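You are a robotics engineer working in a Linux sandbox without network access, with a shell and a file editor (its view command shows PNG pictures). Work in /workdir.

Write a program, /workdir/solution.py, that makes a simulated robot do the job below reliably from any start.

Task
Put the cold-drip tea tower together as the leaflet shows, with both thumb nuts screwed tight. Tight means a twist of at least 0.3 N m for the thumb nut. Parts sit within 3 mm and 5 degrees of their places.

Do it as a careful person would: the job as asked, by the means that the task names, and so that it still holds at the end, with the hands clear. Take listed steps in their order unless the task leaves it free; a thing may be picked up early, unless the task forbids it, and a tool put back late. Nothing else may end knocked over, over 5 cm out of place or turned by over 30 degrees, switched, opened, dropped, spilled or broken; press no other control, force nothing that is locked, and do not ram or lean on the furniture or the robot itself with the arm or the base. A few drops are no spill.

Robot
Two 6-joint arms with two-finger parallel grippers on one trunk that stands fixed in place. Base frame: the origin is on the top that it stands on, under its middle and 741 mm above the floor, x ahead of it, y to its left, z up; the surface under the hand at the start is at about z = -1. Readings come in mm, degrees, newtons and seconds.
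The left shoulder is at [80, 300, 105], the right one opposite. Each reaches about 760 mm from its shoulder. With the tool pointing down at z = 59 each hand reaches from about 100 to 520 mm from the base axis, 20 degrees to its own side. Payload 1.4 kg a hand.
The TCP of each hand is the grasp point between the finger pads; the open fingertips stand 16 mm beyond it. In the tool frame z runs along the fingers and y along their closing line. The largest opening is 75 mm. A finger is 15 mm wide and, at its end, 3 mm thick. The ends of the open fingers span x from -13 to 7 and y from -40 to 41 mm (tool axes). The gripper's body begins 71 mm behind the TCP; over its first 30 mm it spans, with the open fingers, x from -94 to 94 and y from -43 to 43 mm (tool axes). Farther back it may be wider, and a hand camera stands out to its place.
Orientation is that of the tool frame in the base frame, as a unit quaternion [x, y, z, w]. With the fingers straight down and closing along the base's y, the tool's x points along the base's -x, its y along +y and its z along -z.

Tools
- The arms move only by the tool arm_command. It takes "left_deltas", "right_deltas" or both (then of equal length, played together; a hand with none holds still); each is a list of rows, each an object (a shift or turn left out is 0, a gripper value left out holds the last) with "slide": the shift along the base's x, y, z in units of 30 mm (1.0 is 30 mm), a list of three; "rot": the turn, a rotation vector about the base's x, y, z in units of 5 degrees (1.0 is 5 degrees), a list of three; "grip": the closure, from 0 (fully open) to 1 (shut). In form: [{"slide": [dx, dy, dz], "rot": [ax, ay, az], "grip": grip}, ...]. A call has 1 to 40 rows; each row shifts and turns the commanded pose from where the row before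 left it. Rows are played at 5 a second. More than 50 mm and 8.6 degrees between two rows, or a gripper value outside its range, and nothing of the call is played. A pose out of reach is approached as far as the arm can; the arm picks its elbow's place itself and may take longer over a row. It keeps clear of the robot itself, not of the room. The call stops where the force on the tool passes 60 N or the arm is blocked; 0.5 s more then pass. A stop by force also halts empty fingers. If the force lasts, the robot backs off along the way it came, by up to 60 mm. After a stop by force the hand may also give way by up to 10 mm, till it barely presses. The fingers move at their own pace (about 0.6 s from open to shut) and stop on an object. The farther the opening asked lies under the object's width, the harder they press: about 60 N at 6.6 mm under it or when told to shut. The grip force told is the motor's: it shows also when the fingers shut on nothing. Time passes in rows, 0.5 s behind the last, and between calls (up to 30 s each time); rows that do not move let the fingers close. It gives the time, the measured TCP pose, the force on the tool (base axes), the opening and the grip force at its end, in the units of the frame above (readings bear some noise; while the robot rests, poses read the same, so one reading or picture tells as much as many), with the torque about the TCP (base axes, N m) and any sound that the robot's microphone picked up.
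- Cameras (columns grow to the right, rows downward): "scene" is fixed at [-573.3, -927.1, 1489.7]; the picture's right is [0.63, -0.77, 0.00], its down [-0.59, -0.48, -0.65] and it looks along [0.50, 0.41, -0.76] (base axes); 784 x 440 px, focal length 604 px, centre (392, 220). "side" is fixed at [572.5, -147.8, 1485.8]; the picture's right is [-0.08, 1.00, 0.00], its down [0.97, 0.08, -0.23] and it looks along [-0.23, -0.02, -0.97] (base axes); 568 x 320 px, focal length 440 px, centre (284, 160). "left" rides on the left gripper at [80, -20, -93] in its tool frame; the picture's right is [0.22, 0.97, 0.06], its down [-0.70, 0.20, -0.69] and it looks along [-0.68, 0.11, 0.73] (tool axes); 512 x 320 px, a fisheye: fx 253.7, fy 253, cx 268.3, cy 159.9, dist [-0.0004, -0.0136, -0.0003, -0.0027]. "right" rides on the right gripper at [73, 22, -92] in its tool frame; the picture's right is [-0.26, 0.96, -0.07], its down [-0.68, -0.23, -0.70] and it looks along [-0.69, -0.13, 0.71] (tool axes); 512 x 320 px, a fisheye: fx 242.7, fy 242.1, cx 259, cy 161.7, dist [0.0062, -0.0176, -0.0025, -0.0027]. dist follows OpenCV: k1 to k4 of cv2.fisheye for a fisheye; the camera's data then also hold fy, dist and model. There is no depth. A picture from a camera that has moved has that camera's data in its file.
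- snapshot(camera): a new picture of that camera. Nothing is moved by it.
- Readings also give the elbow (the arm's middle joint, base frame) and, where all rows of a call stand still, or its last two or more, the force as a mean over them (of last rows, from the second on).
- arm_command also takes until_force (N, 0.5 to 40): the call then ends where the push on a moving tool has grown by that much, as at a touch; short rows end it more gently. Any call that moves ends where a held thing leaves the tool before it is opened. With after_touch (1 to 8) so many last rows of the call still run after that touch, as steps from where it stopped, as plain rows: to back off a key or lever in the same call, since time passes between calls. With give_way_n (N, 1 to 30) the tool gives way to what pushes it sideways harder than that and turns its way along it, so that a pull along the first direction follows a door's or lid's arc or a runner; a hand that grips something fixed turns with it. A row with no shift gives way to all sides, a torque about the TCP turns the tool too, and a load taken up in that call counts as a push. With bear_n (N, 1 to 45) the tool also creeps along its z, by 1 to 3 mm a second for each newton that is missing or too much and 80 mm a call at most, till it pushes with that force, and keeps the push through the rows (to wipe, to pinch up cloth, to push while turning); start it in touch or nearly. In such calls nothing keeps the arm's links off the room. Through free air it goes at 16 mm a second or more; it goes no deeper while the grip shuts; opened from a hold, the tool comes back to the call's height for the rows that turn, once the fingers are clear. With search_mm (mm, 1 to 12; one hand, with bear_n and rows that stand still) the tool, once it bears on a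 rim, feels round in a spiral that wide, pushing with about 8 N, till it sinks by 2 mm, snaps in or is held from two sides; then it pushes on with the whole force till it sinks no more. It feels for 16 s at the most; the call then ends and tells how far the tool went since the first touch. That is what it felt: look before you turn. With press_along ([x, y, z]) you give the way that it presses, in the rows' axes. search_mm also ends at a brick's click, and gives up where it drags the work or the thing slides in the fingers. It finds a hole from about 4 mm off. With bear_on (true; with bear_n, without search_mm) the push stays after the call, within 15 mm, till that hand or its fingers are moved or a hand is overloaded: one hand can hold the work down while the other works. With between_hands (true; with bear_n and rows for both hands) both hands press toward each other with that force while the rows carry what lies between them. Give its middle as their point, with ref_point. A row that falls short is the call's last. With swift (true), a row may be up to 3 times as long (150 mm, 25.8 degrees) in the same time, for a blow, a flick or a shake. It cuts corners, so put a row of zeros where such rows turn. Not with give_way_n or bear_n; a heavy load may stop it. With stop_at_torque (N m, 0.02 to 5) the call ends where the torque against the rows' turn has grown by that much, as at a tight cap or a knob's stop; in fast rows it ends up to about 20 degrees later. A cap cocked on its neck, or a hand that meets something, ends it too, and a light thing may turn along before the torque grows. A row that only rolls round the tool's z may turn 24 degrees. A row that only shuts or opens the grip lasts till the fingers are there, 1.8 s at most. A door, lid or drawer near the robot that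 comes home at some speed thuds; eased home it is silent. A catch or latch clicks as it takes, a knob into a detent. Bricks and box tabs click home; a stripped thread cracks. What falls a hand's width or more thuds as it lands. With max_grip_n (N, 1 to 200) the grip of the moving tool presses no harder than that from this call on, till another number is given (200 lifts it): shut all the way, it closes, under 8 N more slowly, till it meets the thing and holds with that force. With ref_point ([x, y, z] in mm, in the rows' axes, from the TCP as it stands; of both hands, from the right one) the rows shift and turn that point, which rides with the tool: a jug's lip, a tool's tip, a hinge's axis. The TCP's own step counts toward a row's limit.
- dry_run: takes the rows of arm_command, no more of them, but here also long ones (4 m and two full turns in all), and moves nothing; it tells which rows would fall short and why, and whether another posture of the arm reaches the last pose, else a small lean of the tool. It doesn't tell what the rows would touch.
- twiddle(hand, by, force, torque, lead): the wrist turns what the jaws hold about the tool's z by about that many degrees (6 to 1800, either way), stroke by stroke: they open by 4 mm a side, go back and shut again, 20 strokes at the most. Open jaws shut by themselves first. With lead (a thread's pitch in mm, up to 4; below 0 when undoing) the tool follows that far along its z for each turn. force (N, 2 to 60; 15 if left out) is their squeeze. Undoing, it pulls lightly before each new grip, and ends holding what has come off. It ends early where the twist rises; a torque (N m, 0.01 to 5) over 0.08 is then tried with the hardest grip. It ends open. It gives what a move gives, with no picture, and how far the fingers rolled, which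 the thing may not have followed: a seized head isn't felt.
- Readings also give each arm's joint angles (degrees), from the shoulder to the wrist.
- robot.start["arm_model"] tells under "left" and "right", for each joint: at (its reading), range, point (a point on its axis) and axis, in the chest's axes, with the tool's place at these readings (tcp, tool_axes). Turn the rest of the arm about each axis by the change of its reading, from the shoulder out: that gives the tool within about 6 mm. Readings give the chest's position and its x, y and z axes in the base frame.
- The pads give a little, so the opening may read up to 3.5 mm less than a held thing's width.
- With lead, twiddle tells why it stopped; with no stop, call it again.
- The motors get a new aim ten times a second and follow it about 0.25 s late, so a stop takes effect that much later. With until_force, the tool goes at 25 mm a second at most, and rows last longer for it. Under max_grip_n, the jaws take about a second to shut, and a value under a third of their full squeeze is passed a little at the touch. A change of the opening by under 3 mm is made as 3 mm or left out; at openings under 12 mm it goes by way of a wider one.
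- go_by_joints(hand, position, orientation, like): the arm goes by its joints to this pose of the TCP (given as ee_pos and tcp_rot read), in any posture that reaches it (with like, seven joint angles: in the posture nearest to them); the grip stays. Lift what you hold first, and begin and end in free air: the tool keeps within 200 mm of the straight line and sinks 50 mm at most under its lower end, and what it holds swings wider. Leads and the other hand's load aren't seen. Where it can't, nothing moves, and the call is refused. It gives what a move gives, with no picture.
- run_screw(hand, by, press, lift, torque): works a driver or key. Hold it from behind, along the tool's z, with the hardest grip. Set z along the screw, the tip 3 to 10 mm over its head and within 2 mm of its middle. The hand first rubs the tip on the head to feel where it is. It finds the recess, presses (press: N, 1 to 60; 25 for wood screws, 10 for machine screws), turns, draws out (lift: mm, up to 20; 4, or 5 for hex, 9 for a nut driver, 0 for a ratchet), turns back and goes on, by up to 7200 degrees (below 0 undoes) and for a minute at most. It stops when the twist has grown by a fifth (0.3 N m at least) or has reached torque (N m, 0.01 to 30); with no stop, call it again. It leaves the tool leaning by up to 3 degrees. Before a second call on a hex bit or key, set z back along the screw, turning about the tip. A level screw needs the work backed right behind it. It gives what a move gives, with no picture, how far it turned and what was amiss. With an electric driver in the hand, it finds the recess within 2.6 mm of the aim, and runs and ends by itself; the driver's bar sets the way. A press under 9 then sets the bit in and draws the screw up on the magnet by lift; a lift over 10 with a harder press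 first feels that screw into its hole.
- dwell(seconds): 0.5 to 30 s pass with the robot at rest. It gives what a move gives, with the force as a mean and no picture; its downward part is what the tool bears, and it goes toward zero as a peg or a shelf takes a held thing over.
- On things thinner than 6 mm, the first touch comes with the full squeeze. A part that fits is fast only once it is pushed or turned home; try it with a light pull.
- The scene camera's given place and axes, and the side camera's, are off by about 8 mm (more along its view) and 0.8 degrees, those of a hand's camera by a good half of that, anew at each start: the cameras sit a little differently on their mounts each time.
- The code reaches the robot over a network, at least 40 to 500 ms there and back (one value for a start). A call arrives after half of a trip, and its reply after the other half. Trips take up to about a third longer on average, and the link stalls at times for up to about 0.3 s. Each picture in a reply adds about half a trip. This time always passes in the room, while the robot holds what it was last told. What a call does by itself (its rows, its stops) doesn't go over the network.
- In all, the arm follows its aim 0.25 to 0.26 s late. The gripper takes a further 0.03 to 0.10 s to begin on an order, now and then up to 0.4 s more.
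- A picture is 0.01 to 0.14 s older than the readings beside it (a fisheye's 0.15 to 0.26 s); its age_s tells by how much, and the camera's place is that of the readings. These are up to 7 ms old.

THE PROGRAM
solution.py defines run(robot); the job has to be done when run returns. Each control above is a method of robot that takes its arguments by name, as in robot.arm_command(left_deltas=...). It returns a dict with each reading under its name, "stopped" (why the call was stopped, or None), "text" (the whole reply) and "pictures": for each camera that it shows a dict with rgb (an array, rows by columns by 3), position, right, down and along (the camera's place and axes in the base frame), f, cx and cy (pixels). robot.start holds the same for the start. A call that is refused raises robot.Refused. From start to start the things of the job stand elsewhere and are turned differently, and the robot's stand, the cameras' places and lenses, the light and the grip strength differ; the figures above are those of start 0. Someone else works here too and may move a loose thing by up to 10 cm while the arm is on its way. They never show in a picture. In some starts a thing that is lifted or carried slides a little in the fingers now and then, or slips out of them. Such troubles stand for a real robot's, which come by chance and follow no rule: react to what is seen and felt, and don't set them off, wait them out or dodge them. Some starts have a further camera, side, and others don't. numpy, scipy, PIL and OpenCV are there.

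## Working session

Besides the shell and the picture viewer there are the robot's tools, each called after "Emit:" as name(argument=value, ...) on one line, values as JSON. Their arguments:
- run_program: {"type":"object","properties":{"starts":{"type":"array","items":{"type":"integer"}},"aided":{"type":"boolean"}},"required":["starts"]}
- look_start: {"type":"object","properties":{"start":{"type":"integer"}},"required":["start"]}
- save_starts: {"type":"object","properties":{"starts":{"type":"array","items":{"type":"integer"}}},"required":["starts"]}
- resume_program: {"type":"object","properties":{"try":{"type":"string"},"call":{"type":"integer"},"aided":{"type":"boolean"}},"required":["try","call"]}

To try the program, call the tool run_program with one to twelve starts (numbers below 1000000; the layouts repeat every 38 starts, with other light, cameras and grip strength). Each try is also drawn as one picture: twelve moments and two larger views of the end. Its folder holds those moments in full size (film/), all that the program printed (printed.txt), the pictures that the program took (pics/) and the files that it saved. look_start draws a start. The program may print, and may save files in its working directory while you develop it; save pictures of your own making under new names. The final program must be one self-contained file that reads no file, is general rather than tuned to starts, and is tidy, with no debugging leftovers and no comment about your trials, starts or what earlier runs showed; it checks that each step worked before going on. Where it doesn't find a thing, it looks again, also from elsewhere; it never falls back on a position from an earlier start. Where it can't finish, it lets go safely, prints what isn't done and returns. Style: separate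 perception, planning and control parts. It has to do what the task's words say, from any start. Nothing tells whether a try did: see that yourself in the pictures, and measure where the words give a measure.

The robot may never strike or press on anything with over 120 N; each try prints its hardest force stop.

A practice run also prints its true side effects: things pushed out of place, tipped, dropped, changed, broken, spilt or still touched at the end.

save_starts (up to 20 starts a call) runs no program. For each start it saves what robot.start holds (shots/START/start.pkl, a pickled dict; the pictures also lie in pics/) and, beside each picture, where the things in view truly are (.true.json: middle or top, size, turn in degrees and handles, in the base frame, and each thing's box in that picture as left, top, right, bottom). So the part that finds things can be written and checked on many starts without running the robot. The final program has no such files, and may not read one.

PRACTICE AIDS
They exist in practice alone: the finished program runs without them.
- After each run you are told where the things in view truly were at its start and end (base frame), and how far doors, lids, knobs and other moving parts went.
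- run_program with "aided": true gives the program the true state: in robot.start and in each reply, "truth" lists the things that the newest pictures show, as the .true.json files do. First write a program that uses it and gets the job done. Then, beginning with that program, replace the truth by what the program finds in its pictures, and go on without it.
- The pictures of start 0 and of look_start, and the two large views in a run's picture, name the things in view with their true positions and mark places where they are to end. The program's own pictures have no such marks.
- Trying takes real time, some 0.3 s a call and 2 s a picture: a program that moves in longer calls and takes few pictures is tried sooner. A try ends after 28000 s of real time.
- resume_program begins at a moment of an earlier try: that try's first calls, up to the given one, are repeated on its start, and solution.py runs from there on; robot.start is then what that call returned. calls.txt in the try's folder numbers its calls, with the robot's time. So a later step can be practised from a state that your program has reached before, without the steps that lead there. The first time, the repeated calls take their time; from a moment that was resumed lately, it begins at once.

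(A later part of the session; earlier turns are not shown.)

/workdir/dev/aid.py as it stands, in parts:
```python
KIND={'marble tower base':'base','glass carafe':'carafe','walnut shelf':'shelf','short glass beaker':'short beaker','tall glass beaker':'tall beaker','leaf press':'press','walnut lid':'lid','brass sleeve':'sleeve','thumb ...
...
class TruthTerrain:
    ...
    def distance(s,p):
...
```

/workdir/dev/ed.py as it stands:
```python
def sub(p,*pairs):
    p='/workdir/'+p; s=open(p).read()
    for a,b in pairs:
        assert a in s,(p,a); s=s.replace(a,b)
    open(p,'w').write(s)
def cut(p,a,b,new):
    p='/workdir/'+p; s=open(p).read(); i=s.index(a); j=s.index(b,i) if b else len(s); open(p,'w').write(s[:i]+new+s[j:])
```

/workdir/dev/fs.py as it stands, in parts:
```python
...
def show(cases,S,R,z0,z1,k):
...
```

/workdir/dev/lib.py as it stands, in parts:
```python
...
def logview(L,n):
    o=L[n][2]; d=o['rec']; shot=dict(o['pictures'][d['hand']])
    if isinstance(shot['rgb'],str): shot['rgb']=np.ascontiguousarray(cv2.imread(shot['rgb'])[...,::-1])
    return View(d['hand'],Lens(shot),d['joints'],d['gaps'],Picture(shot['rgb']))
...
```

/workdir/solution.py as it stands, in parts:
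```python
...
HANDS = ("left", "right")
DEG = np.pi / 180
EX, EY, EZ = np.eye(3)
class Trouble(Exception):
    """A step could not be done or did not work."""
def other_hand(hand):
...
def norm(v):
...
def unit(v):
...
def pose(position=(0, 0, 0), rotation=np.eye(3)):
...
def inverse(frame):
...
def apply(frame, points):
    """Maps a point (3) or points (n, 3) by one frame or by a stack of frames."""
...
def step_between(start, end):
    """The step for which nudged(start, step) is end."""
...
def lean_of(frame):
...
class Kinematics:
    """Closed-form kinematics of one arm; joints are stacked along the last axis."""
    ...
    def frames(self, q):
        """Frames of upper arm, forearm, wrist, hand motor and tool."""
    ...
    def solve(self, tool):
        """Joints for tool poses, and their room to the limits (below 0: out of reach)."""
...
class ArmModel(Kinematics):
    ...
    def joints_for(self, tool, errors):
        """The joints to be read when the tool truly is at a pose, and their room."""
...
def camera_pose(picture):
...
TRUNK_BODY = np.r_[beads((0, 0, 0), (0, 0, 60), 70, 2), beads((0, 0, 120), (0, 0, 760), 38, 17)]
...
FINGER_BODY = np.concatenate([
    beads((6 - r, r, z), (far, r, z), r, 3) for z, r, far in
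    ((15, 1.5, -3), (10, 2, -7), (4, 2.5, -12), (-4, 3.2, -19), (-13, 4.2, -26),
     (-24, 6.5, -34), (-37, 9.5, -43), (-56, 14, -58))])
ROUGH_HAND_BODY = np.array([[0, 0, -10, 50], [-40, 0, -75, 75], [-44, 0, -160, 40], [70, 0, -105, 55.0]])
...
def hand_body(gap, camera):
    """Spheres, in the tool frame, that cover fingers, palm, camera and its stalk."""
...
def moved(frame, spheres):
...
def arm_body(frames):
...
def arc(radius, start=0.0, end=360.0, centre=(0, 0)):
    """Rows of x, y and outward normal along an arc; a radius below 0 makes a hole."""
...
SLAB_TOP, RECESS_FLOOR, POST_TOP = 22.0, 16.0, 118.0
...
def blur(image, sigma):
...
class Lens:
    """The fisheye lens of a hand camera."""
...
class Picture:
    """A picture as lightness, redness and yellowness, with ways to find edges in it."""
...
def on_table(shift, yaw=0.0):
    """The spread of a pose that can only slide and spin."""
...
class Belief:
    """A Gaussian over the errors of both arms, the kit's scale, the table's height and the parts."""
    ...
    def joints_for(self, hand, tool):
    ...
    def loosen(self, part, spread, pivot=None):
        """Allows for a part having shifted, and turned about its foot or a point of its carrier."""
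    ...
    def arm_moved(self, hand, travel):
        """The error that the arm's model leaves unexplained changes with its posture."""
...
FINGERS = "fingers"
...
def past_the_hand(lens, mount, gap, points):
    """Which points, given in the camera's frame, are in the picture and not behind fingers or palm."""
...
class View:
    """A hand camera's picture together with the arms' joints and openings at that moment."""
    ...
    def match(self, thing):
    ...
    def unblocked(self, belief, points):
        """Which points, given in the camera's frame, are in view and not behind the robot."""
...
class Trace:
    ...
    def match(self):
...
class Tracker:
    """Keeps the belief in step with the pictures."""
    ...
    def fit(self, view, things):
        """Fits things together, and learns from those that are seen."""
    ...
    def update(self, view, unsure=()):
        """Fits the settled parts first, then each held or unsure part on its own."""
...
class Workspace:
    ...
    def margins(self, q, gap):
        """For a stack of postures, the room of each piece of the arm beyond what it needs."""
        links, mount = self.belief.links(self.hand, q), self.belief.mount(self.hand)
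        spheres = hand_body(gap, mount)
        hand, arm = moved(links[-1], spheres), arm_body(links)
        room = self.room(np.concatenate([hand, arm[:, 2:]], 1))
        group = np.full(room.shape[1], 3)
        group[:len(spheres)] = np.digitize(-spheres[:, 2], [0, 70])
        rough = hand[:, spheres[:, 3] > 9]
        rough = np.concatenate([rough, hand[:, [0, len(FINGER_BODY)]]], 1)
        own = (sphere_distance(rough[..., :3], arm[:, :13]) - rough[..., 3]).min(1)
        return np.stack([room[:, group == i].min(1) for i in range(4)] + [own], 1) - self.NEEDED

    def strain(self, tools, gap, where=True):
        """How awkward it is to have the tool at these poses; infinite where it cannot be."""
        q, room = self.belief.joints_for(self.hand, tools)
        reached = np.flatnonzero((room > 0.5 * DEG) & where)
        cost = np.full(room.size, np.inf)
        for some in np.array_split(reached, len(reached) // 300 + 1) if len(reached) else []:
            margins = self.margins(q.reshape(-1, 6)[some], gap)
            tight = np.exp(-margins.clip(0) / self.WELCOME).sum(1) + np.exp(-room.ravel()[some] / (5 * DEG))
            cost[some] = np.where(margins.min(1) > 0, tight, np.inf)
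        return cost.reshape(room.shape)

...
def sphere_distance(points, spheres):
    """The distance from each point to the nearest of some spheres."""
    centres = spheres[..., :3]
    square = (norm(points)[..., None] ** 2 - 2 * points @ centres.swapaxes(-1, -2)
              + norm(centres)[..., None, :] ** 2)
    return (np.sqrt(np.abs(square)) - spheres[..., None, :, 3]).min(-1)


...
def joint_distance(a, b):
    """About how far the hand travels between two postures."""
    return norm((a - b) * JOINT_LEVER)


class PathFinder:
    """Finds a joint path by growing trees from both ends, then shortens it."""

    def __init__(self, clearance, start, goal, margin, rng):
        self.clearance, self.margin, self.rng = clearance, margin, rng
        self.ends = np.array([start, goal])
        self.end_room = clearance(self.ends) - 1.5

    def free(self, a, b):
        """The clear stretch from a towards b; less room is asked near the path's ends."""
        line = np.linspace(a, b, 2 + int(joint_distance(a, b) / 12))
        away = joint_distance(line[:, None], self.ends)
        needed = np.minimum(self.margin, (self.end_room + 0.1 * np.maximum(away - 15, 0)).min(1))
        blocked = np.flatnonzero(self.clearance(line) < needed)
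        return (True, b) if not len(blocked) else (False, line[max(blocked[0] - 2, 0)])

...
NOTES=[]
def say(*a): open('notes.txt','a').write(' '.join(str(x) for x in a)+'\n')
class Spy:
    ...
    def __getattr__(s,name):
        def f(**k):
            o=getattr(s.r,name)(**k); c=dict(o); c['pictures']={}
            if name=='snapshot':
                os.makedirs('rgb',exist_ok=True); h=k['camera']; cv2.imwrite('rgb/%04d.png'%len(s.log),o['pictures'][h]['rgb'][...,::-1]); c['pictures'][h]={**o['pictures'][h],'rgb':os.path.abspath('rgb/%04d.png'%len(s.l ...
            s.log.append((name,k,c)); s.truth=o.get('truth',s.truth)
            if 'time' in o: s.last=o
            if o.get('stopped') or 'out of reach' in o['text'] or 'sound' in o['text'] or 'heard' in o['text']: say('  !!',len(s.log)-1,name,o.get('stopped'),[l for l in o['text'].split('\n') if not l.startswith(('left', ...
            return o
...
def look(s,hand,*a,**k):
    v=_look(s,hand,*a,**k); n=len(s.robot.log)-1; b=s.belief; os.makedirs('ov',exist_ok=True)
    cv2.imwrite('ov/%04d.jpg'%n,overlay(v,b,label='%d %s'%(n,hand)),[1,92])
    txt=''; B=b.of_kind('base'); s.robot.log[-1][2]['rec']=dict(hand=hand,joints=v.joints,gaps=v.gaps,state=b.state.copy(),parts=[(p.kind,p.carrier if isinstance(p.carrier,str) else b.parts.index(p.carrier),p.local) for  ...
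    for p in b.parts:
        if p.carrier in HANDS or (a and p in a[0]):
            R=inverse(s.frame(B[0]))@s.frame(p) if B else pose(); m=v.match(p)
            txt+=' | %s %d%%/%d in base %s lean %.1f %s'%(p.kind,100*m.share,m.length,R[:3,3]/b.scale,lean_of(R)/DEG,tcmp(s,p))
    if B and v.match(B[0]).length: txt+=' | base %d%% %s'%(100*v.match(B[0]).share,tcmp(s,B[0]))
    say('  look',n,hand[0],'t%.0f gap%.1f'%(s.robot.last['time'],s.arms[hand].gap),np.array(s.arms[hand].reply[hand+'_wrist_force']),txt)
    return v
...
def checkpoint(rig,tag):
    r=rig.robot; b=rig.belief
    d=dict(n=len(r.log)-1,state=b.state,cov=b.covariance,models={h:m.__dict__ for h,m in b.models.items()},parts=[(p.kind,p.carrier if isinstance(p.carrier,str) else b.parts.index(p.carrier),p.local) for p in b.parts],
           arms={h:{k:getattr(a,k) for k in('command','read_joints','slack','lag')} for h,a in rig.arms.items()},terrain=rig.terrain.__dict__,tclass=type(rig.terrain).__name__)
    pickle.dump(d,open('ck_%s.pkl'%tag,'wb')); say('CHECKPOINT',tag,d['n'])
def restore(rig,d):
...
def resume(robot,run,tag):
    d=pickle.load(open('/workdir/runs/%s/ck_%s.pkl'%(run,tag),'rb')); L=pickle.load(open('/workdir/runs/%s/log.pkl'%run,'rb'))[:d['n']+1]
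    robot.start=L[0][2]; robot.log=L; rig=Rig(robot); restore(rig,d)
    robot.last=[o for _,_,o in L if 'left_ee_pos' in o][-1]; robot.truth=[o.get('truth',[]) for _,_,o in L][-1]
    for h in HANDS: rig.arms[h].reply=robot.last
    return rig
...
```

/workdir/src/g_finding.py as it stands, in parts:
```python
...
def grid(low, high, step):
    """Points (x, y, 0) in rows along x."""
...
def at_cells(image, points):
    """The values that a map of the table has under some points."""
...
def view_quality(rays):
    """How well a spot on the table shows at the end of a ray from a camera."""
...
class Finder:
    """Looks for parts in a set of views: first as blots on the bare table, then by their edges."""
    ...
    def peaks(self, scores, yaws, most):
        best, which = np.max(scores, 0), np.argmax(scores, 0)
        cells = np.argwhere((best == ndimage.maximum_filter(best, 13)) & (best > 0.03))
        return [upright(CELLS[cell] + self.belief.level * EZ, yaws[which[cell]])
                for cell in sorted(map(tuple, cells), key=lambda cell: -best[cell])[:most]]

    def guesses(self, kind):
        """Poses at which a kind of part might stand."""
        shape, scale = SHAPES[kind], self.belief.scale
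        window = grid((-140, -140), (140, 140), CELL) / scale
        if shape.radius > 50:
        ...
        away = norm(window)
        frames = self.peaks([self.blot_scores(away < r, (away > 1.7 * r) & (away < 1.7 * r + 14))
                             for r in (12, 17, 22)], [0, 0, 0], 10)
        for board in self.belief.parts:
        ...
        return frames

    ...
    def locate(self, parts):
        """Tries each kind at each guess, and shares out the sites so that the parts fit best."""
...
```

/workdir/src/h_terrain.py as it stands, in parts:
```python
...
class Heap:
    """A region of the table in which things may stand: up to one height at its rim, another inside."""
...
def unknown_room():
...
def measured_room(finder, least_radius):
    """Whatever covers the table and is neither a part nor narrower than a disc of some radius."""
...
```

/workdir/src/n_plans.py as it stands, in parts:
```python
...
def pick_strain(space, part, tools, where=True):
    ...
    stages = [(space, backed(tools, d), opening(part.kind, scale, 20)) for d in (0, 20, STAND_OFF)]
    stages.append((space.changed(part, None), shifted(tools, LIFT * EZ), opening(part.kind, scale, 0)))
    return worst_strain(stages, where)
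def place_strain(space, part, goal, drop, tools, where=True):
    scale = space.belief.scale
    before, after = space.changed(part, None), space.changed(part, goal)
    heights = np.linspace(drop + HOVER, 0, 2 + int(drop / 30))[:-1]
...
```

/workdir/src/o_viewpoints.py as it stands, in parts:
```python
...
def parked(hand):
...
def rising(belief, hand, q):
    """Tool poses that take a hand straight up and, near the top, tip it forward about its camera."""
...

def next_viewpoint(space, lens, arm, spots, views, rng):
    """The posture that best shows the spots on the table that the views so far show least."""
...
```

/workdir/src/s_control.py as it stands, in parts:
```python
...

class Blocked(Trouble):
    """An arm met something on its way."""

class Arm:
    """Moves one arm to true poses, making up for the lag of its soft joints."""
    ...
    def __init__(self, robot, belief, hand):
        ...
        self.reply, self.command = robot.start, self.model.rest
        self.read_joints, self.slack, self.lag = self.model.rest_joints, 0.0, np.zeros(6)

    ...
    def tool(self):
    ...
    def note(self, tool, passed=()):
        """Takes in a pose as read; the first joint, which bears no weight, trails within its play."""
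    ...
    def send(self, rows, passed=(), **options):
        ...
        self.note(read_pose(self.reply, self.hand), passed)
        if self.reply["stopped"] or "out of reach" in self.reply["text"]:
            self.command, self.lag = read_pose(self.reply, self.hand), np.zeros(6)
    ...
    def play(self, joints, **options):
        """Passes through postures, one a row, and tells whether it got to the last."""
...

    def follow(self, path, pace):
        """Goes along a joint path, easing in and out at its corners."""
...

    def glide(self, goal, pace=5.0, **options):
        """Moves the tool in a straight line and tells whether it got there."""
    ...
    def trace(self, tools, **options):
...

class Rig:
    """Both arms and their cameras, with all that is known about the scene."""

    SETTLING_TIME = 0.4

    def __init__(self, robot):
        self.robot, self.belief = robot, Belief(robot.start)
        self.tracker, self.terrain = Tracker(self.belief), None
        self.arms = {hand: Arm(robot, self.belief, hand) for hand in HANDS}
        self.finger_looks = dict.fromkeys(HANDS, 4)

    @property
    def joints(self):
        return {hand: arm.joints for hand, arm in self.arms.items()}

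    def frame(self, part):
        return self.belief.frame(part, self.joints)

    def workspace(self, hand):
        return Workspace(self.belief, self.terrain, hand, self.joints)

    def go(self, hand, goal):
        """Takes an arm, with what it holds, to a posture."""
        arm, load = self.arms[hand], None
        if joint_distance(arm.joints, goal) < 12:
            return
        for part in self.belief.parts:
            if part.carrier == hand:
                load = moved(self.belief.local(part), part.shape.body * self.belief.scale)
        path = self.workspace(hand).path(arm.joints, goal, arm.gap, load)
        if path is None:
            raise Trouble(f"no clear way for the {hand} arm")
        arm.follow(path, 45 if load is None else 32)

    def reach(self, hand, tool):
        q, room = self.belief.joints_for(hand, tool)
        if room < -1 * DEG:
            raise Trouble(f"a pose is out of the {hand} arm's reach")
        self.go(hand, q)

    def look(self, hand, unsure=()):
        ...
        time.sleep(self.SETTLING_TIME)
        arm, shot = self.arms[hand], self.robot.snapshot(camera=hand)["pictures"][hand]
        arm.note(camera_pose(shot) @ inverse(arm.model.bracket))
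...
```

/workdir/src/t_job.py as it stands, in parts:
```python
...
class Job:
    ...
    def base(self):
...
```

View /workdir/tmp/a.png

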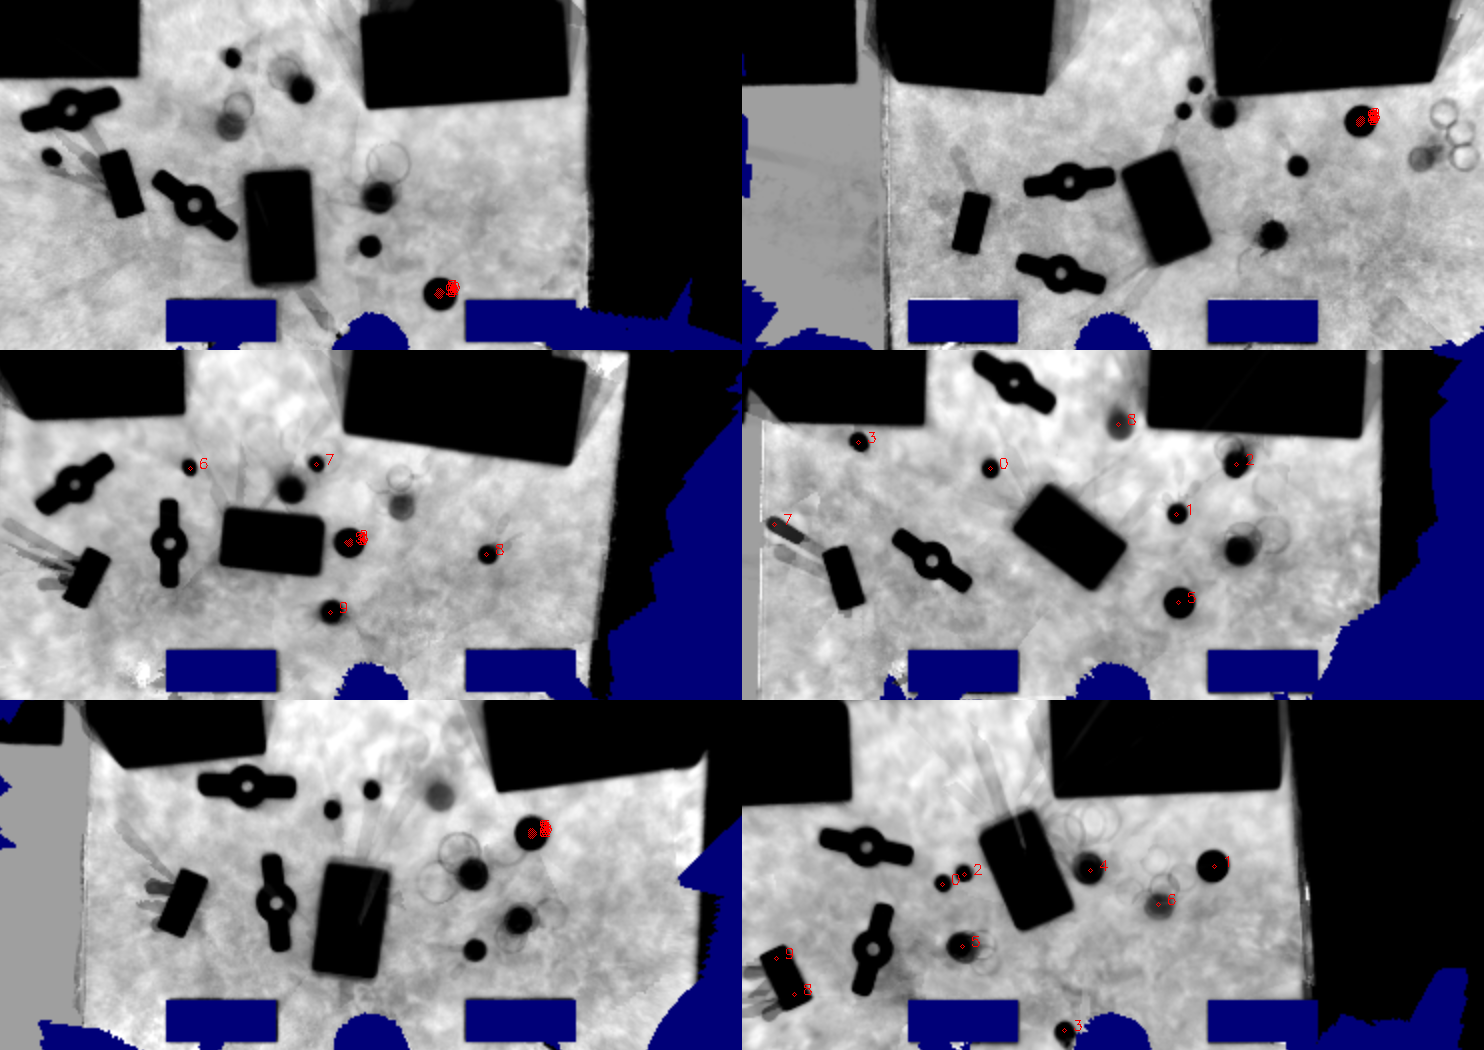

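```bash
cd /workdir/dev; python - <<'E'
from ed import *
sub('src/g_finding.py',("best, which = np.max(scores, 0), np.argmax(scores, 0)","best, which = blur(np.max(scores, 0), 1.2), np.argmax(scores, 0)"),("[0, 0, 0], 10)","[0, 0, 0], 11)"))
E
cd /workdir; cat > src/m_paths.py <<'E'


# =============================================================================
# Planning: obstacles and paths
# =============================================================================

def sphere_distance(points, spheres):
    """The distance from each point to the nearest of some spheres."""
    centres = spheres[..., :3]
    square = (norm(points)[..., None] ** 2 - 2 * points @ centres.swapaxes(-1, -2)
              + norm(centres)[..., None, :] ** 2)
    return (np.sqrt(np.abs(square)) - spheres[..., None, :, 3]).min(-1)


class Workspace:
    """What one arm has to keep clear of: table, parts, trunk, other arm, itself and the room's heaps."""

    # The room for fingertips, fingers, palm with camera, arm, hand against own arm, and all against heaps.
    NEEDED = np.array([0.5, 1.5, 3.0, 12.0, 10.0, 1.0])
    WELCOME = np.array([4.0, 6.0, 10.0, 20.0, 15.0, 12.0])
    # The further room for these on the way; then that for a carried part, for it against heaps, and for the joints.
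    ON_THE_WAY = np.array([24, 24, 24, 18, 4, 12, 24, 12, 0.0])
    FAR = 70.0

    def __init__(self, belief, heaps, hand, joints):
        self.belief, self.heaps, self.hand = belief, heaps, hand
        self.frames = {part: belief.frame(part, joints) for part in belief.parts if part.carrier != hand}
        links = belief.links(other_hand(hand), joints[other_hand(hand)])
        other = np.r_[arm_body(links), moved(links[-1], ROUGH_HAND_BODY)]
        self.spheres = np.r_[TRUNK_BODY, other + [0, 0, 0, 8]]

    def changed(self, frames):
        """This workspace with some parts elsewhere, or (for None) without them."""
        other = copy.copy(self)
        other.frames = {part: at for part, at in {**self.frames, **frames}.items() if at is not None}
        return other

    def room(self, spheres):
        """The distances from each sphere to the nearest solid and to the nearest heap."""
        points, scale = spheres[..., :3].reshape(-1, 3), self.belief.scale
        best = np.minimum(points[:, 2] - self.belief.level, sphere_distance(points, self.spheres))
        for part, frame in self.frames.items():
            local = (points - frame[:3, 3]) @ frame[:3, :3] / scale
            near = (norm(local[:, :2]) < part.shape.radius + self.FAR) & (local[:, 2] < part.shape.height + self.FAR)
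            if near.any():
                best[near] = np.minimum(best[near], scale * part.shape.distance(local[near]))
        heaps = np.min([heap.distance(points) for heap in self.heaps], 0)
        return np.reshape([best, heaps], (2,) + spheres.shape[:-1]) - spheres[..., 3]

    def margins(self, q, gap):
        """For a stack of postures, the room of each piece of the arm beyond what it needs."""
        links, mount = self.belief.links(self.hand, q), self.belief.mount(self.hand)
        spheres = hand_body(gap, mount)
        hand, arm = moved(links[-1], spheres), arm_body(links)
        room, heaps = self.room(np.concatenate([hand, arm[:, 2:]], 1))
        group = np.full(room.shape[1], 3)
        group[:len(spheres)] = np.digitize(-spheres[:, 2], [0, 70])
        rough = hand[:, spheres[:, 3] > 9]
        rough = np.concatenate([rough, hand[:, [0, len(FINGER_BODY)]]], 1)
        own = (sphere_distance(rough[..., :3], arm[:, :13]) - rough[..., 3]).min(1)
        return np.stack([room[:, group == i].min(1) for i in range(4)] + [own, heaps.min(1)], 1) - self.NEEDED

    def strain(self, tools, gap, where=True):
        """How awkward it is to have the tool at these poses; infinite where it cannot be."""
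        q, room = self.belief.joints_for(self.hand, tools)
        reached = np.flatnonzero((room > 0.5 * DEG) & where)
        cost = np.full(room.size, np.inf)
        for some in np.array_split(reached, len(reached) // 300 + 1) if len(reached) else []:
            margins = self.margins(q.reshape(-1, 6)[some], gap)
            tight = np.exp(-margins.clip(0) / self.WELCOME).sum(1) + np.exp(-room.ravel()[some] / (5 * DEG))
            cost[some] = np.where(margins.min(1) > 0, tight, np.inf)
        return cost.reshape(room.shape)

    def clearance(self, q, gap, load):
        """The margins of postures on the way; load holds the spheres of a carried part in the tool frame."""
        model, carried = self.belief.models[self.hand], np.full((len(q), 2), 999.0)
        if load is not None:
            links = self.belief.links(self.hand, q)
            spheres = moved(links[-1], load)
            own = sphere_distance(spheres[..., :3], arm_body(links)[:, :13]) - spheres[..., 3]
            carried = np.minimum(self.room(spheres), own).min(2).T
        back, spare = model.solve(model.tool(q))
        return np.c_[self.margins(q, gap), carried, np.where(np.abs(back - q).max(1) < 1e-3, 300 * spare, -99)]

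    def path(self, start, goal, gap, load=None):
        """A clear way between two postures as one posture for each row, slow where it is narrow."""
        clearance = functools.partial(self.clearance, gap=gap, load=load)
        for share, slope, tries in ((1, 0.3, 250), (0.8, 0.15, 400), (0.5, 0.06, 600)):
            corners = PathFinder(clearance, start, goal, share * self.ON_THE_WAY, slope).find(tries)
            if corners is not None:
                line, bends = densified(corners)
                pace = np.clip(6 + 0.9 * clearance(line)[:, [0, 1, 2, 3, 6]].min(1), 6, 45 if load is None else 32)
                return timed(self.belief.models[self.hand], line, np.minimum(pace, 9 / (bends + 0.01)))
        return None


JOINT_LEVER = np.array([500.0, 500, 400, 260, 200, 130])


def joint_distance(a, b):
    """About how far the hand travels between two postures."""
    return norm((a - b) * JOINT_LEVER)


def densified(corners):
    """Closely spaced postures along a path, and how sharply it bends at each."""
    line = np.concatenate([corners[:1]] + [np.linspace(a, b, 2 + int(joint_distance(a, b) / 8))[1:]
                                           for a, b in zip(corners, corners[1:])])
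    ways = unit(np.diff(line, axis=0) * JOINT_LEVER)
    return line, np.r_[1.3, norm(np.diff(ways, axis=0)), 1.3]


def timed(model, line, pace, speed_up=9.0):
    """Postures a row apart along a line, within a pace (mm a row) at each point and eased between them."""
    tools = model.tool(line)
    steps = np.array([step_between(*pair) for pair in zip(tools, tools[1:])])
    lengths = np.max([norm(steps[:, :3]), 340 * norm(steps[:, 3:]), joint_distance(line[1:], line[:-1]) / 1.5], 0)
    along = np.r_[0, np.cumsum(lengths)]
    pace = np.sqrt((pace ** 2 + 2 * speed_up * np.abs(along - along[:, None])).min(1))
    rows = np.r_[0, np.cumsum(lengths * 2 / (pace[1:] + pace[:-1]))]
    ticks = np.linspace(0, rows[-1], 2 + int(rows[-1]))[1:]
    return np.array([np.interp(ticks, rows, joint) for joint in line.T]).T


class PathFinder:
    """Finds a joint path by growing trees from both ends, then shortens it."""

    def __init__(self, clearance, start, goal, margins, slope):
        self.clearance, self.margins, self.slope = clearance, margins, slope
        self.ends, self.rng = np.array([start, goal]), np.random.default_rng(0)
        self.end_room = clearance(self.ends) - 1

    def free(self, a, b):
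        """The clear stretch from a towards b; less room is asked near the path's ends."""
        line = np.linspace(a, b, 2 + int(joint_distance(a, b) / 12))
        away = np.maximum(joint_distance(line[:, None], self.ends) - 15, 0)
        needed = np.minimum(self.margins, (self.end_room + self.slope * away[..., None]).min(1))
        blocked = np.flatnonzero((self.clearance(line) < needed).any(1))
        return (True, b) if not len(blocked) else (False, line[max(blocked[0] - 2, 0)])

    def grow(self, tree, target):
        nodes = np.array([node for node, _ in tree])
        nearest = int(np.argmin(joint_distance(nodes, target)))
        reached, end = self.free(nodes[nearest], target)
        if not reached and joint_distance(end, nodes[nearest]) < 10:
            return None
        tree.append((end, nearest))
        return reached

    def find(self, tries):
        if self.free(*self.ends)[0]:
            return list(self.ends)
        trees = [[(end, -1)] for end in self.ends]
        for attempt in range(tries):
            near, far = trees[attempt % 2], trees[1 - attempt % 2]
            centre = near[self.rng.integers(len(near))][0]
            spread = self.rng.choice([40, 100, 220]) / JOINT_LEVER
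            target = np.clip(self.rng.normal(centre, spread), Kinematics.LOW, Kinematics.HIGH)
            if self.grow(near, target) is not None and self.grow(far, near[-1][0]):
                return self.shorten(self.branch(trees[0])[::-1] + self.branch(trees[1])[1:])
        return None

    @staticmethod
    def branch(tree):
        path, index = [], len(tree) - 1
        while index >= 0:
            node, index = tree[index]
            path.append(node)
        return path

    def shorten(self, path):
        for _ in range(40):
            if len(path) < 3:
                break
            i, j = np.sort(self.rng.choice(len(path) - 1, 2, replace=False))
            s, t = np.clip(self.rng.uniform(-0.3, 1.3, 2), 0, 1)
            a, b = path[i] + s * (path[i + 1] - path[i]), path[j] + t * (path[j + 1] - path[j])
            if self.free(a, b)[0]:
                path = path[:i + 1] + [a] * int(s > 0) + [b] * int(t < 1) + path[j + 1:]
        return path
E
cd dev; python - <<'E'
from ed import *
cut('src/o_viewpoints.py','def next_viewpoint',None,'''def spot_qualities(belief, view, spots):
    camera = view.camera(belief)
    return view.unblocked(belief, apply(inverse(camera), spots)) * view_quality(spots - camera[:3, 3])


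class Viewpoints:
    """A choice of clear postures from which a hand's camera looks down on the table."""

    def __init__(self, space, here, rng):
        self.belief, self.here, hand = space.belief, here, space.hand
        q = rng.uniform(np.array([-120, -50, 20, -82, -72, -110]) * DEG,
                        np.array([120, 70, 150, 82, 72, 110]) * DEG, (25000, 6))
        tools = self.belief.tool(hand, q)
        cameras = tools @ self.belief.mount(hand)
        usable = cameras[:, 2, :3] @ unit([0, -0.3, 1]) < -0.6
        usable &= (np.abs(cameras[:, :3, 3] - (280, 0, 370)) < (270, 600, 190)).all(1)
        usable = np.flatnonzero(np.isfinite(space.strain(tools, here.gaps[hand], usable)))
        usable = usable[(space.margins(q[usable], here.gaps[hand]) > space.ON_THE_WAY[:6] + 6).all(1)]
        self.postures, self.cameras = q[usable], cameras[usable]

    def best(self, spots, views, start):
        """The posture that best shows the spots which the views so far show least, and its gain."""
        belief, here, eyes = self.belief, self.here, self.cameras[:, :3, 3]
        need, fresh = np.ones(len(spots)), np.exp(-joint_distance(self.postures, start) / 4000)
        for view in views:
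            need *= np.exp(-spot_qualities(belief, view, spots))
            fresh *= np.minimum(norm(eyes - view.camera(belief)[:3, 3]) / 100, 1)
        shown = past_the_hand(here.lens, belief.mount(here.hand), here.gaps[here.hand],
                              apply(inverse(self.cameras), spots))
        hopes = fresh * ((shown * (1 - np.exp(-view_quality(spots - eyes[:, None])))) @ need)
        gains = {}
        for i in np.argsort(-hopes)[:40]:
            view = View(here.hand, here.lens, {**here.joints, here.hand: self.postures[i]}, here.gaps)
            gains[i] = fresh[i] * (1 - np.exp(-spot_qualities(belief, view, spots))) @ need
        choice = max(gains, key=gains.get)
        return self.postures[choice], gains[choice]
''')
cut('src/s_control.py','    def follow(','    def glide(','')
cut('src/s_control.py','class Rig:',None,'''class Rig:
    """Both arms and their cameras, with all that is known about the scene."""

    SETTLING_TIME = 0.4

    def __init__(self, robot):
        self.robot, self.belief = robot, Belief(robot.start)
        self.tracker, self.heaps = Tracker(self.belief), {"room": unknown_room()}
        self.arms = {hand: Arm(robot, self.belief, hand) for hand in HANDS}
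        self.lenses = {hand: Lens(robot.start["pictures"][hand]) for hand in HANDS}
        self.finger_looks = dict.fromkeys(HANDS, 4)

    @property
    def joints(self):
        return {hand: arm.joints for hand, arm in self.arms.items()}

    def frame(self, part):
        return self.belief.frame(part, self.joints)

    def held(self, hand):
        return next((part for part in self.belief.kit if part.carrier == hand), None)

    def workspace(self, hand, other=None):
        """A hand's obstacles with the other arm where it is, or in a given posture."""
        joints = self.joints if other is None else {**self.joints, other_hand(hand): other}
        return Workspace(self.belief, list(self.heaps.values()), hand, joints)

    def go(self, hand, goal):
        """Takes an arm, with what it holds, to a posture."""
        arm, part = self.arms[hand], self.held(hand)
        if joint_distance(arm.joints, goal) < 12:
            return
        load = moved(self.belief.local(part), part.shape.body * self.belief.scale) if part else None
        path = self.workspace(hand).path(arm.joints, goal, arm.gap, load)
        if path is None:
            raise Trouble(f"there is no clear way for the {hand} arm")
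        if not arm.play(path):
            raise Trouble(f"the {hand} arm was stopped on its way: {arm.reply['stopped']}")

    def reach(self, hand, tool):
        q, room = self.belief.joints_for(hand, tool)
        if room < -1 * DEG:
            raise Trouble(f"a pose is out of the {hand} arm's reach")
        self.go(hand, q)

    def park(self, hand):
        self.go(hand, parked(hand))

    def view(self, hand, picture=None):
        return View(hand, self.lenses[hand], self.joints, {name: arm.gap for name, arm in self.arms.items()}, picture)

    def look(self, hand, unsure=()):
        """Takes a picture and brings the belief up to date with it."""
        time.sleep(self.SETTLING_TIME)
        arm, shot = self.arms[hand], self.robot.snapshot(camera=hand)["pictures"][hand]
        arm.note(camera_pose(shot) @ inverse(arm.model.bracket))
        view = self.view(hand, Picture(shot["rgb"]))
        if self.finger_looks[hand]:
            self.tracker.fit(view, [FINGERS])
            self.finger_looks[hand] -= int(view.match(FINGERS).seen)
        self.tracker.update(view, unsure)
        return view
''')
cut('src/s_control.py','class Blocked','class Arm','')
E
cd /workdir; mv src/t_job.py dev/old_job.py; cat > src/t_scout.py <<'E'


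# =============================================================================
# Control: looking round
# =============================================================================

class Scout:
    """Takes the hand cameras over the table to find the parts and the free room."""

    WHOLE_TABLE = grid((30, -700), (660, 720), 45).reshape(-1, 3)
    TALLEST_PART = 105.0

    def __init__(self, rig):
        self.rig, self.belief, self.tracker = rig, rig.belief, rig.tracker
        self.views, self.rng = [], np.random.default_rng(0)

    def sweep(self, hand, spots, most, least_gain, views):
        """Takes pictures of spots from new places for as long as they add enough to the given views."""
        rig, views = self.rig, list(views)
        if not len(spots):
            return
        rig.park(other_hand(hand))
        viewpoints = Viewpoints(rig.workspace(hand), rig.view(hand), self.rng)
        for _ in range(most):
            posture, gain = viewpoints.best(spots, views, rig.joints[hand])
            if gain < least_gain:
                break
            rig.go(hand, posture)
            views.append(rig.look(hand))
            self.views.append(views[-1])

    def sweep_both(self, spots, most, least_gain, border=0.0):
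        for hand in sorted(HANDS, key=lambda hand: -joint_distance(self.rig.joints[hand], parked(hand))):
            own = spots[:, 1] * (1 if hand == "left" else -1) >= -border
            self.sweep(hand, spots[own], most, least_gain, self.views)

    def finder(self):
        return Finder(self.tracker, self.views)

    def survey(self):
        """Finds the base from high up, then the other parts from nearer by."""
        rig, belief = self.rig, self.belief
        for hand, arm in rig.arms.items():
            self.tracker.fit(rig.view(hand, Picture(rig.robot.start["pictures"][hand]["rgb"])), [FINGERS])
            arm.trace(rising(belief, hand, arm.joints), until_force=25)
            rig.park(hand)
        for most in (6, 3, 3):
            self.sweep_both(self.WHOLE_TABLE, most, 0, border=120)
            self.finder().locate([belief.base])
            if belief.base.located:
                break
        else:
            raise Trouble("the tower's base is nowhere to be seen")
        for hand in HANDS[::-1]:
            slab = apply(rig.frame(belief.base), grid((-120, -70), (120, 70), 35).reshape(-1, 3) + SLAB_TOP * EZ)
            self.sweep(hand, slab, 3, 0.12 * len(slab), [view for view in self.views if view.hand == hand])
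        rig.heaps["unseen parts"] = Heap(True, self.TALLEST_PART, self.TALLEST_PART)
        self.search(belief.kit[1:], self.WHOLE_TABLE, measure_room=True)
        self.review()
        rig.heaps = {"room": measured_room(self.finder(), 30)}

    def search(self, parts, area, measure_room=False):
        """Looks closer at whatever stands in an area, and again from elsewhere, until the parts are found."""
        belief = self.belief
        small = [part for part in parts if part.shape.radius < 50]
        for attempt in range(4):
            finder = self.finder()
            finder.locate([part for part in parts if part not in small and not part.located])
            if measure_room:
                self.rig.heaps["room"] = measured_room(finder, 50)
            for part in small:
                part.carrier = None
            if attempt:
                open_ground = at_cells(self.rig.heaps["room"].side, area) > -60
                self.sweep_both(area[open_ground], 3, 0)
            sites = [frame[:3, 3] for frame in self.finder().guesses("nut")[:len(small)]]
            sites += [belief.frame(part)[:3, 3] for part in parts if part.located and part.kind == "board"]
            around = np.r_[np.c_[arc(45)[::28, :2], np.zeros(6)], [[0, 0, 95]]]
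            self.sweep_both((np.reshape(sites, (-1, 1, 3)) + around).reshape(-1, 3), 5, 0.2 * len(around))
            self.finder().locate([part for part in parts if part not in small and not part.located])
            self.finder().locate(small)
            if all(part.located for part in parts):
                return
        raise Trouble("not to be seen: " + ", ".join(part.kind for part in parts if not part.located))

    def review(self):
        """Goes through all views once more, now that it is known what they show."""
        belief = self.belief
        belief.covariance = np.diag(belief.SPREAD ** 2) / 4
        for part in belief.parts:
            belief.loosen(part, on_table(2, 1 * DEG))
        for view in self.views[::-1]:
            belief.arm_moved(view.hand, np.inf)
            self.tracker.fit(view, belief.parts)
        for hand in HANDS:
            for view in [view for view in self.views if view.hand == hand][-4:]:
                self.tracker.fit(view, [FINGERS])
E
cat > dev/h4.py <<'E'

import pickle,os,traceback
np.set_printoptions(precision=1,suppress=True,linewidth=200,floatmode='fixed')
def say(*a): open('notes.txt','a').write(' '.join(str(x) for x in a)+'\n')
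_print=print
def print(*a): say('PRINT',*a); _print(*a)
class Spy:
    def __init__(s,r): s.r=r; s.start=r.start; s.Refused=r.Refused; s.log=[('start',{},r.start)]; s.last=r.start; s.truth=r.start.get('truth',[])
    def __getattr__(s,name):
        def f(**k):
            o=getattr(s.r,name)(**k); c=dict(o); c['pictures']={}
            if name=='snapshot':
                os.makedirs('rgb',exist_ok=True); h=k['camera']; cv2.imwrite('rgb/%04d.png'%len(s.log),o['pictures'][h]['rgb'][...,::-1]); c['pictures'][h]={**o['pictures'][h],'rgb':os.path.abspath('rgb/%04d.png'%len(s.log))}
            s.log.append((name,k,c)); s.truth=o.get('truth',s.truth)
            if 'time' in o: s.last=o
            if o.get('stopped') or 'out of reach' in o['text'] or 'sound' in o['text'] or 'heard' in o['text']: say('  !!',len(s.log)-1,name,o.get('stopped'),[l for l in o['text'].split('\n') if not l.startswith(('left','right','chest','time'))])
            return o
        return f
def tcmp(rig,part):
    F=rig.frame(part); c=apply(F,(0,0,part.shape.height*rig.belief.scale/2)); T=[t for t in rig.robot.truth if KIND.get(t['name'])==part.kind]
    if not T: return ''
    t=min(T,key=lambda t:norm(np.array(t['centre'])-c)); return 'err%s%s'%(c-t['centre'],' tilt%s'%t['tilt'] if t.get('tilt') else '')
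def placings(b): return [(p.kind,b.kit.index(p.carrier) if isinstance(p.carrier,Part) else p.carrier,p.local) for p in b.kit]
_look=Rig.look
def look(s,hand,*a,**k):
    v=_look(s,hand,*a,**k); n=len(s.robot.log)-1; b=s.belief
    s.robot.log[-1][2]['rec']=dict(hand=hand,joints=v.joints,gaps=v.gaps,state=b.state.copy(),parts=placings(b),matches=[tuple(v.match(p)) for p in b.kit]); txt=''
    for p in b.parts:
        if p.carrier in HANDS or (a and p in a[0]):
            R=inverse(s.frame(b.base))@s.frame(p) if b.base.located else pose(); m=v.match(p)
            txt+=' | %s %d%%/%d %s lean %.1f %s'%(p.kind,100*m.share,m.length,R[:3,3]/b.scale,lean_of(R)/DEG,tcmp(s,p))
    if v.match(b.base).length: txt+=' | base %d%% %s'%(100*v.match(b.base).share,tcmp(s,b.base))
    say('  look',n,hand[0],'t%.0f gap%.1f'%(s.robot.last['time'],s.arms[hand].gap),np.array(s.arms[hand].reply[hand+'_wrist_force']),txt)
    return v
Rig.look=look
_send=Arm.send
def send(s,*a,**k):
    c=s.command; r=_send(s,*a,**k); s.robot.log[-1][2].update(cmd=c,lag=s.lag); return r
Arm.send=send
def checkpoint(rig,tag,**more):
    r=rig.robot; b=rig.belief
    d=dict(n=len(r.log)-1,state=b.state,cov=b.covariance,parts=placings(b),more=more,
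           arms={h:{k:getattr(a,k) for k in('command','read_joints','slack','lag')} for h,a in rig.arms.items()},heaps={k:h.__dict__ for k,h in rig.heaps.items() if isinstance(k,str)})
    pickle.dump(d,open('ck_%s.pkl'%tag,'wb')); say('CHECKPOINT',tag,d['n'])
def restore_belief(b,d):
    for p,(k,c,l) in zip(b.kit,d['parts']): p.carrier=b.kit[c] if isinstance(c,int) else c; p.local=l
    b.state,b.covariance=d['state'],d['cov']; H={}
    for k,v in d['heaps'].items(): H[k]=Heap.__new__(Heap); H[k].__dict__.update(v)
    return H
def resume(robot,run,tag):
    d=pickle.load(open('/workdir/runs/%s/ck_%s.pkl'%(run,tag),'rb')); L=pickle.load(open('/workdir/runs/%s/log.pkl'%run,'rb'))[:d['n']+1]
    robot.start=L[0][2]; robot.log=L; rig=Rig(robot); rig.heaps=restore_belief(rig.belief,d); rig.finger_looks=dict.fromkeys(HANDS,0)
    robot.last=[o for _,_,o in L if 'left_ee_pos' in o][-1]; robot.truth=[o.get('truth',[]) for _,_,o in L][-1]
    for h in HANDS: rig.arms[h].__dict__.update(d['arms'][h]); rig.arms[h].reply=robot.last
    return rig,d['more']
def run(robot):
    spy=Spy(robot); t0=time.time()
    try: main(spy)
    except Exception: say(traceback.format_exc()); _print(traceback.format_exc()[-400:])
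    finally:
        pickle.dump(spy.log,open('log.pkl','wb')); say('real',time.time()-t0)
E
cat > dev/e1.py <<'E'
def main(robot):
    rig=Rig(robot); sc=Scout(rig)
    try: sc.survey()
    finally: checkpoint(rig,'0'); print(len(sc.views),'views')
    for h in HANDS: rig.park(h)
E
cat > dev/mk.sh <<'E'
#!/bin/bash
cd /workdir; cat src/*.py dev/aid.py dev/h4.py dev/$1.py > solution.py; python -m py_compile solution.py
E
chmod +x dev/mk.sh; dev/mk.sh e1; sed -i 's/space.changed(part, None)/space.changed({part: None})/g; s/space.changed(part, goal)/space.changed({part: goal})/' src/n_plans.py; python -c "
import sys; sys.path.insert(0,'dev')
from lib import *
print(arc(45)[::28].shape)"
```

```text
(6, 4)
```

Emit:
run_program(starts=[2,18], aided=true)

```text
start 2: the program ran to its end; ended at 284 s after 74 calls; force stops 0; side effects: none; picture: runs/021_start2/film.png
truly, at the start (base frame, mm): marble tower base middle [250.0, -68.0, 120.0], turned -93.0 degrees; glass carafe middle [324.0, -478.0, 43.0], turned 116.0 degrees; walnut shelf middle [163.0, 139.0, 4.0], turned -172.0 degrees; walnut shelf middle [473.0, -111.0, 4.0], turned 3.0 degrees; short glass beaker middle [400.0, -485.0, 32.0], turned -50.0 degrees; tall glass beaker middle [451.0, -378.0, 46.0], turned 7.0 degrees; leaf press middle [308.0, -294.0, 32.0], turned -175.0 degrees; walnut lid middle [154.0, -389.0, 14.0], turned -108.0 degrees; brass sleeve middle [252.0, 310.0, 50.0], turned 121.0 degrees; brass sleeve middle [304.0, 268.0, 50.0], turned -119.0 degrees; thumb nut middle [628.0, 72.0, 10.0], turned -73.0 degrees; thumb nut middle [347.0, 39.0, 10.0], turned 128.0 degrees; peg board middle [268.0, 306.0, 13.0], turned -121.0 degrees; tea leaf carton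 middle [660.0, 287.0, 62.0], turned -103.0 degrees; leaflet middle [620.0, -518.0, 134.0], turned -96.0 degrees
truly, at the end (base frame, mm): marble tower base middle [250.0, -68.0, 120.0], turned -93.0 degrees; glass carafe middle [324.0, -478.0, 43.0], turned 116.0 degrees; walnut shelf middle [163.0, 139.0, 4.0], turned -172.0 degrees; walnut shelf middle [473.0, -111.0, 4.0], turned 3.0 degrees; short glass beaker middle [400.0, -485.0, 32.0], turned -50.0 degrees; tall glass beaker middle [451.0, -378.0, 46.0], turned 7.0 degrees; leaf press middle [308.0, -294.0, 32.0], turned -175.0 degrees; walnut lid middle [154.0, -389.0, 14.0], turned -108.0 degrees; brass sleeve middle [252.0, 310.0, 50.0], turned 121.0 degrees; brass sleeve middle [304.0, 268.0, 50.0], turned -119.0 degrees; thumb nut middle [628.0, 72.0, 10.0], turned -73.0 degrees; thumb nut middle [347.0, 39.0, 10.0], turned 128.0 degrees
31 views

start 18: the program ran to its end; ended at 171 s after 42 calls; force stops 0; side effects: none; picture: runs/021_start18/film.png
truly, at the start (base frame, mm): marble tower base middle [218.0, 132.0, 104.0], turned 148.0 degrees; glass carafe middle [288.0, -113.0, 34.0], turned 128.0 degrees; walnut shelf middle [238.0, 347.0, -2.0], turned -84.0 degrees; walnut shelf middle [411.0, 346.0, -2.0], turned 0.0 degrees; short glass beaker middle [479.0, 114.0, 23.0], turned 9.0 degrees; tall glass beaker middle [416.0, 56.0, 36.0], turned 152.0 degrees; leaf press middle [442.0, -268.0, 23.0], turned -125.0 degrees; walnut lid middle [209.0, -277.0, 7.0], turned -173.0 degrees; brass sleeve middle [355.0, 512.0, 40.0], turned -22.0 degrees; brass sleeve middle [418.0, 479.0, 40.0], turned 55.0 degrees; thumb nut middle [322.0, 566.0, 3.0],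 turned -166.0 degrees; thumb nut middle [434.0, 197.0, 3.0], turned 109.0 degrees; peg board middle [398.0, 504.0, 6.0], turned -112.0 degrees; leaflet middle [666.0, -194.0, 119.0], turned -93.0 degrees; tea leaf carton middle [582.0, 604.0, 53.0], turned -77.0 degrees; kitchen printer middle [393.0, -736.0, 54.0], turned -83.0 degrees
truly, at the end (base frame, mm): marble tower base middle [218.0, 132.0, 104.0], turned 148.0 degrees; glass carafe middle [288.0, -113.0, 34.0], turned 128.0 degrees; walnut shelf middle [238.0, 347.0, -2.0], turned -84.0 degrees; walnut shelf middle [411.0, 346.0, -2.0], turned 0.0 degrees; short glass beaker middle [479.0, 114.0, 23.0], turned 9.0 degrees; tall glass beaker middle [416.0, 56.0, 36.0], turned 152.0 degrees; leaf press middle [442.0, -268.0, 23.0], turned -125.0 degrees; walnut lid middle [209.0, -277.0, 7.0], turned -173.0 degrees; brass sleeve middle [355.0, 512.0, 40.0], turned -22.0 degrees; brass sleeve middle [418.0, 479.0, 40.0], turned 55.0 degrees; thumb nut middle [322.0, 566.0, 3.0], turned -166.0 degrees; thumb nut middle [434.0, 197.0, 3.0], turned 109.0 degrees
17 views
```

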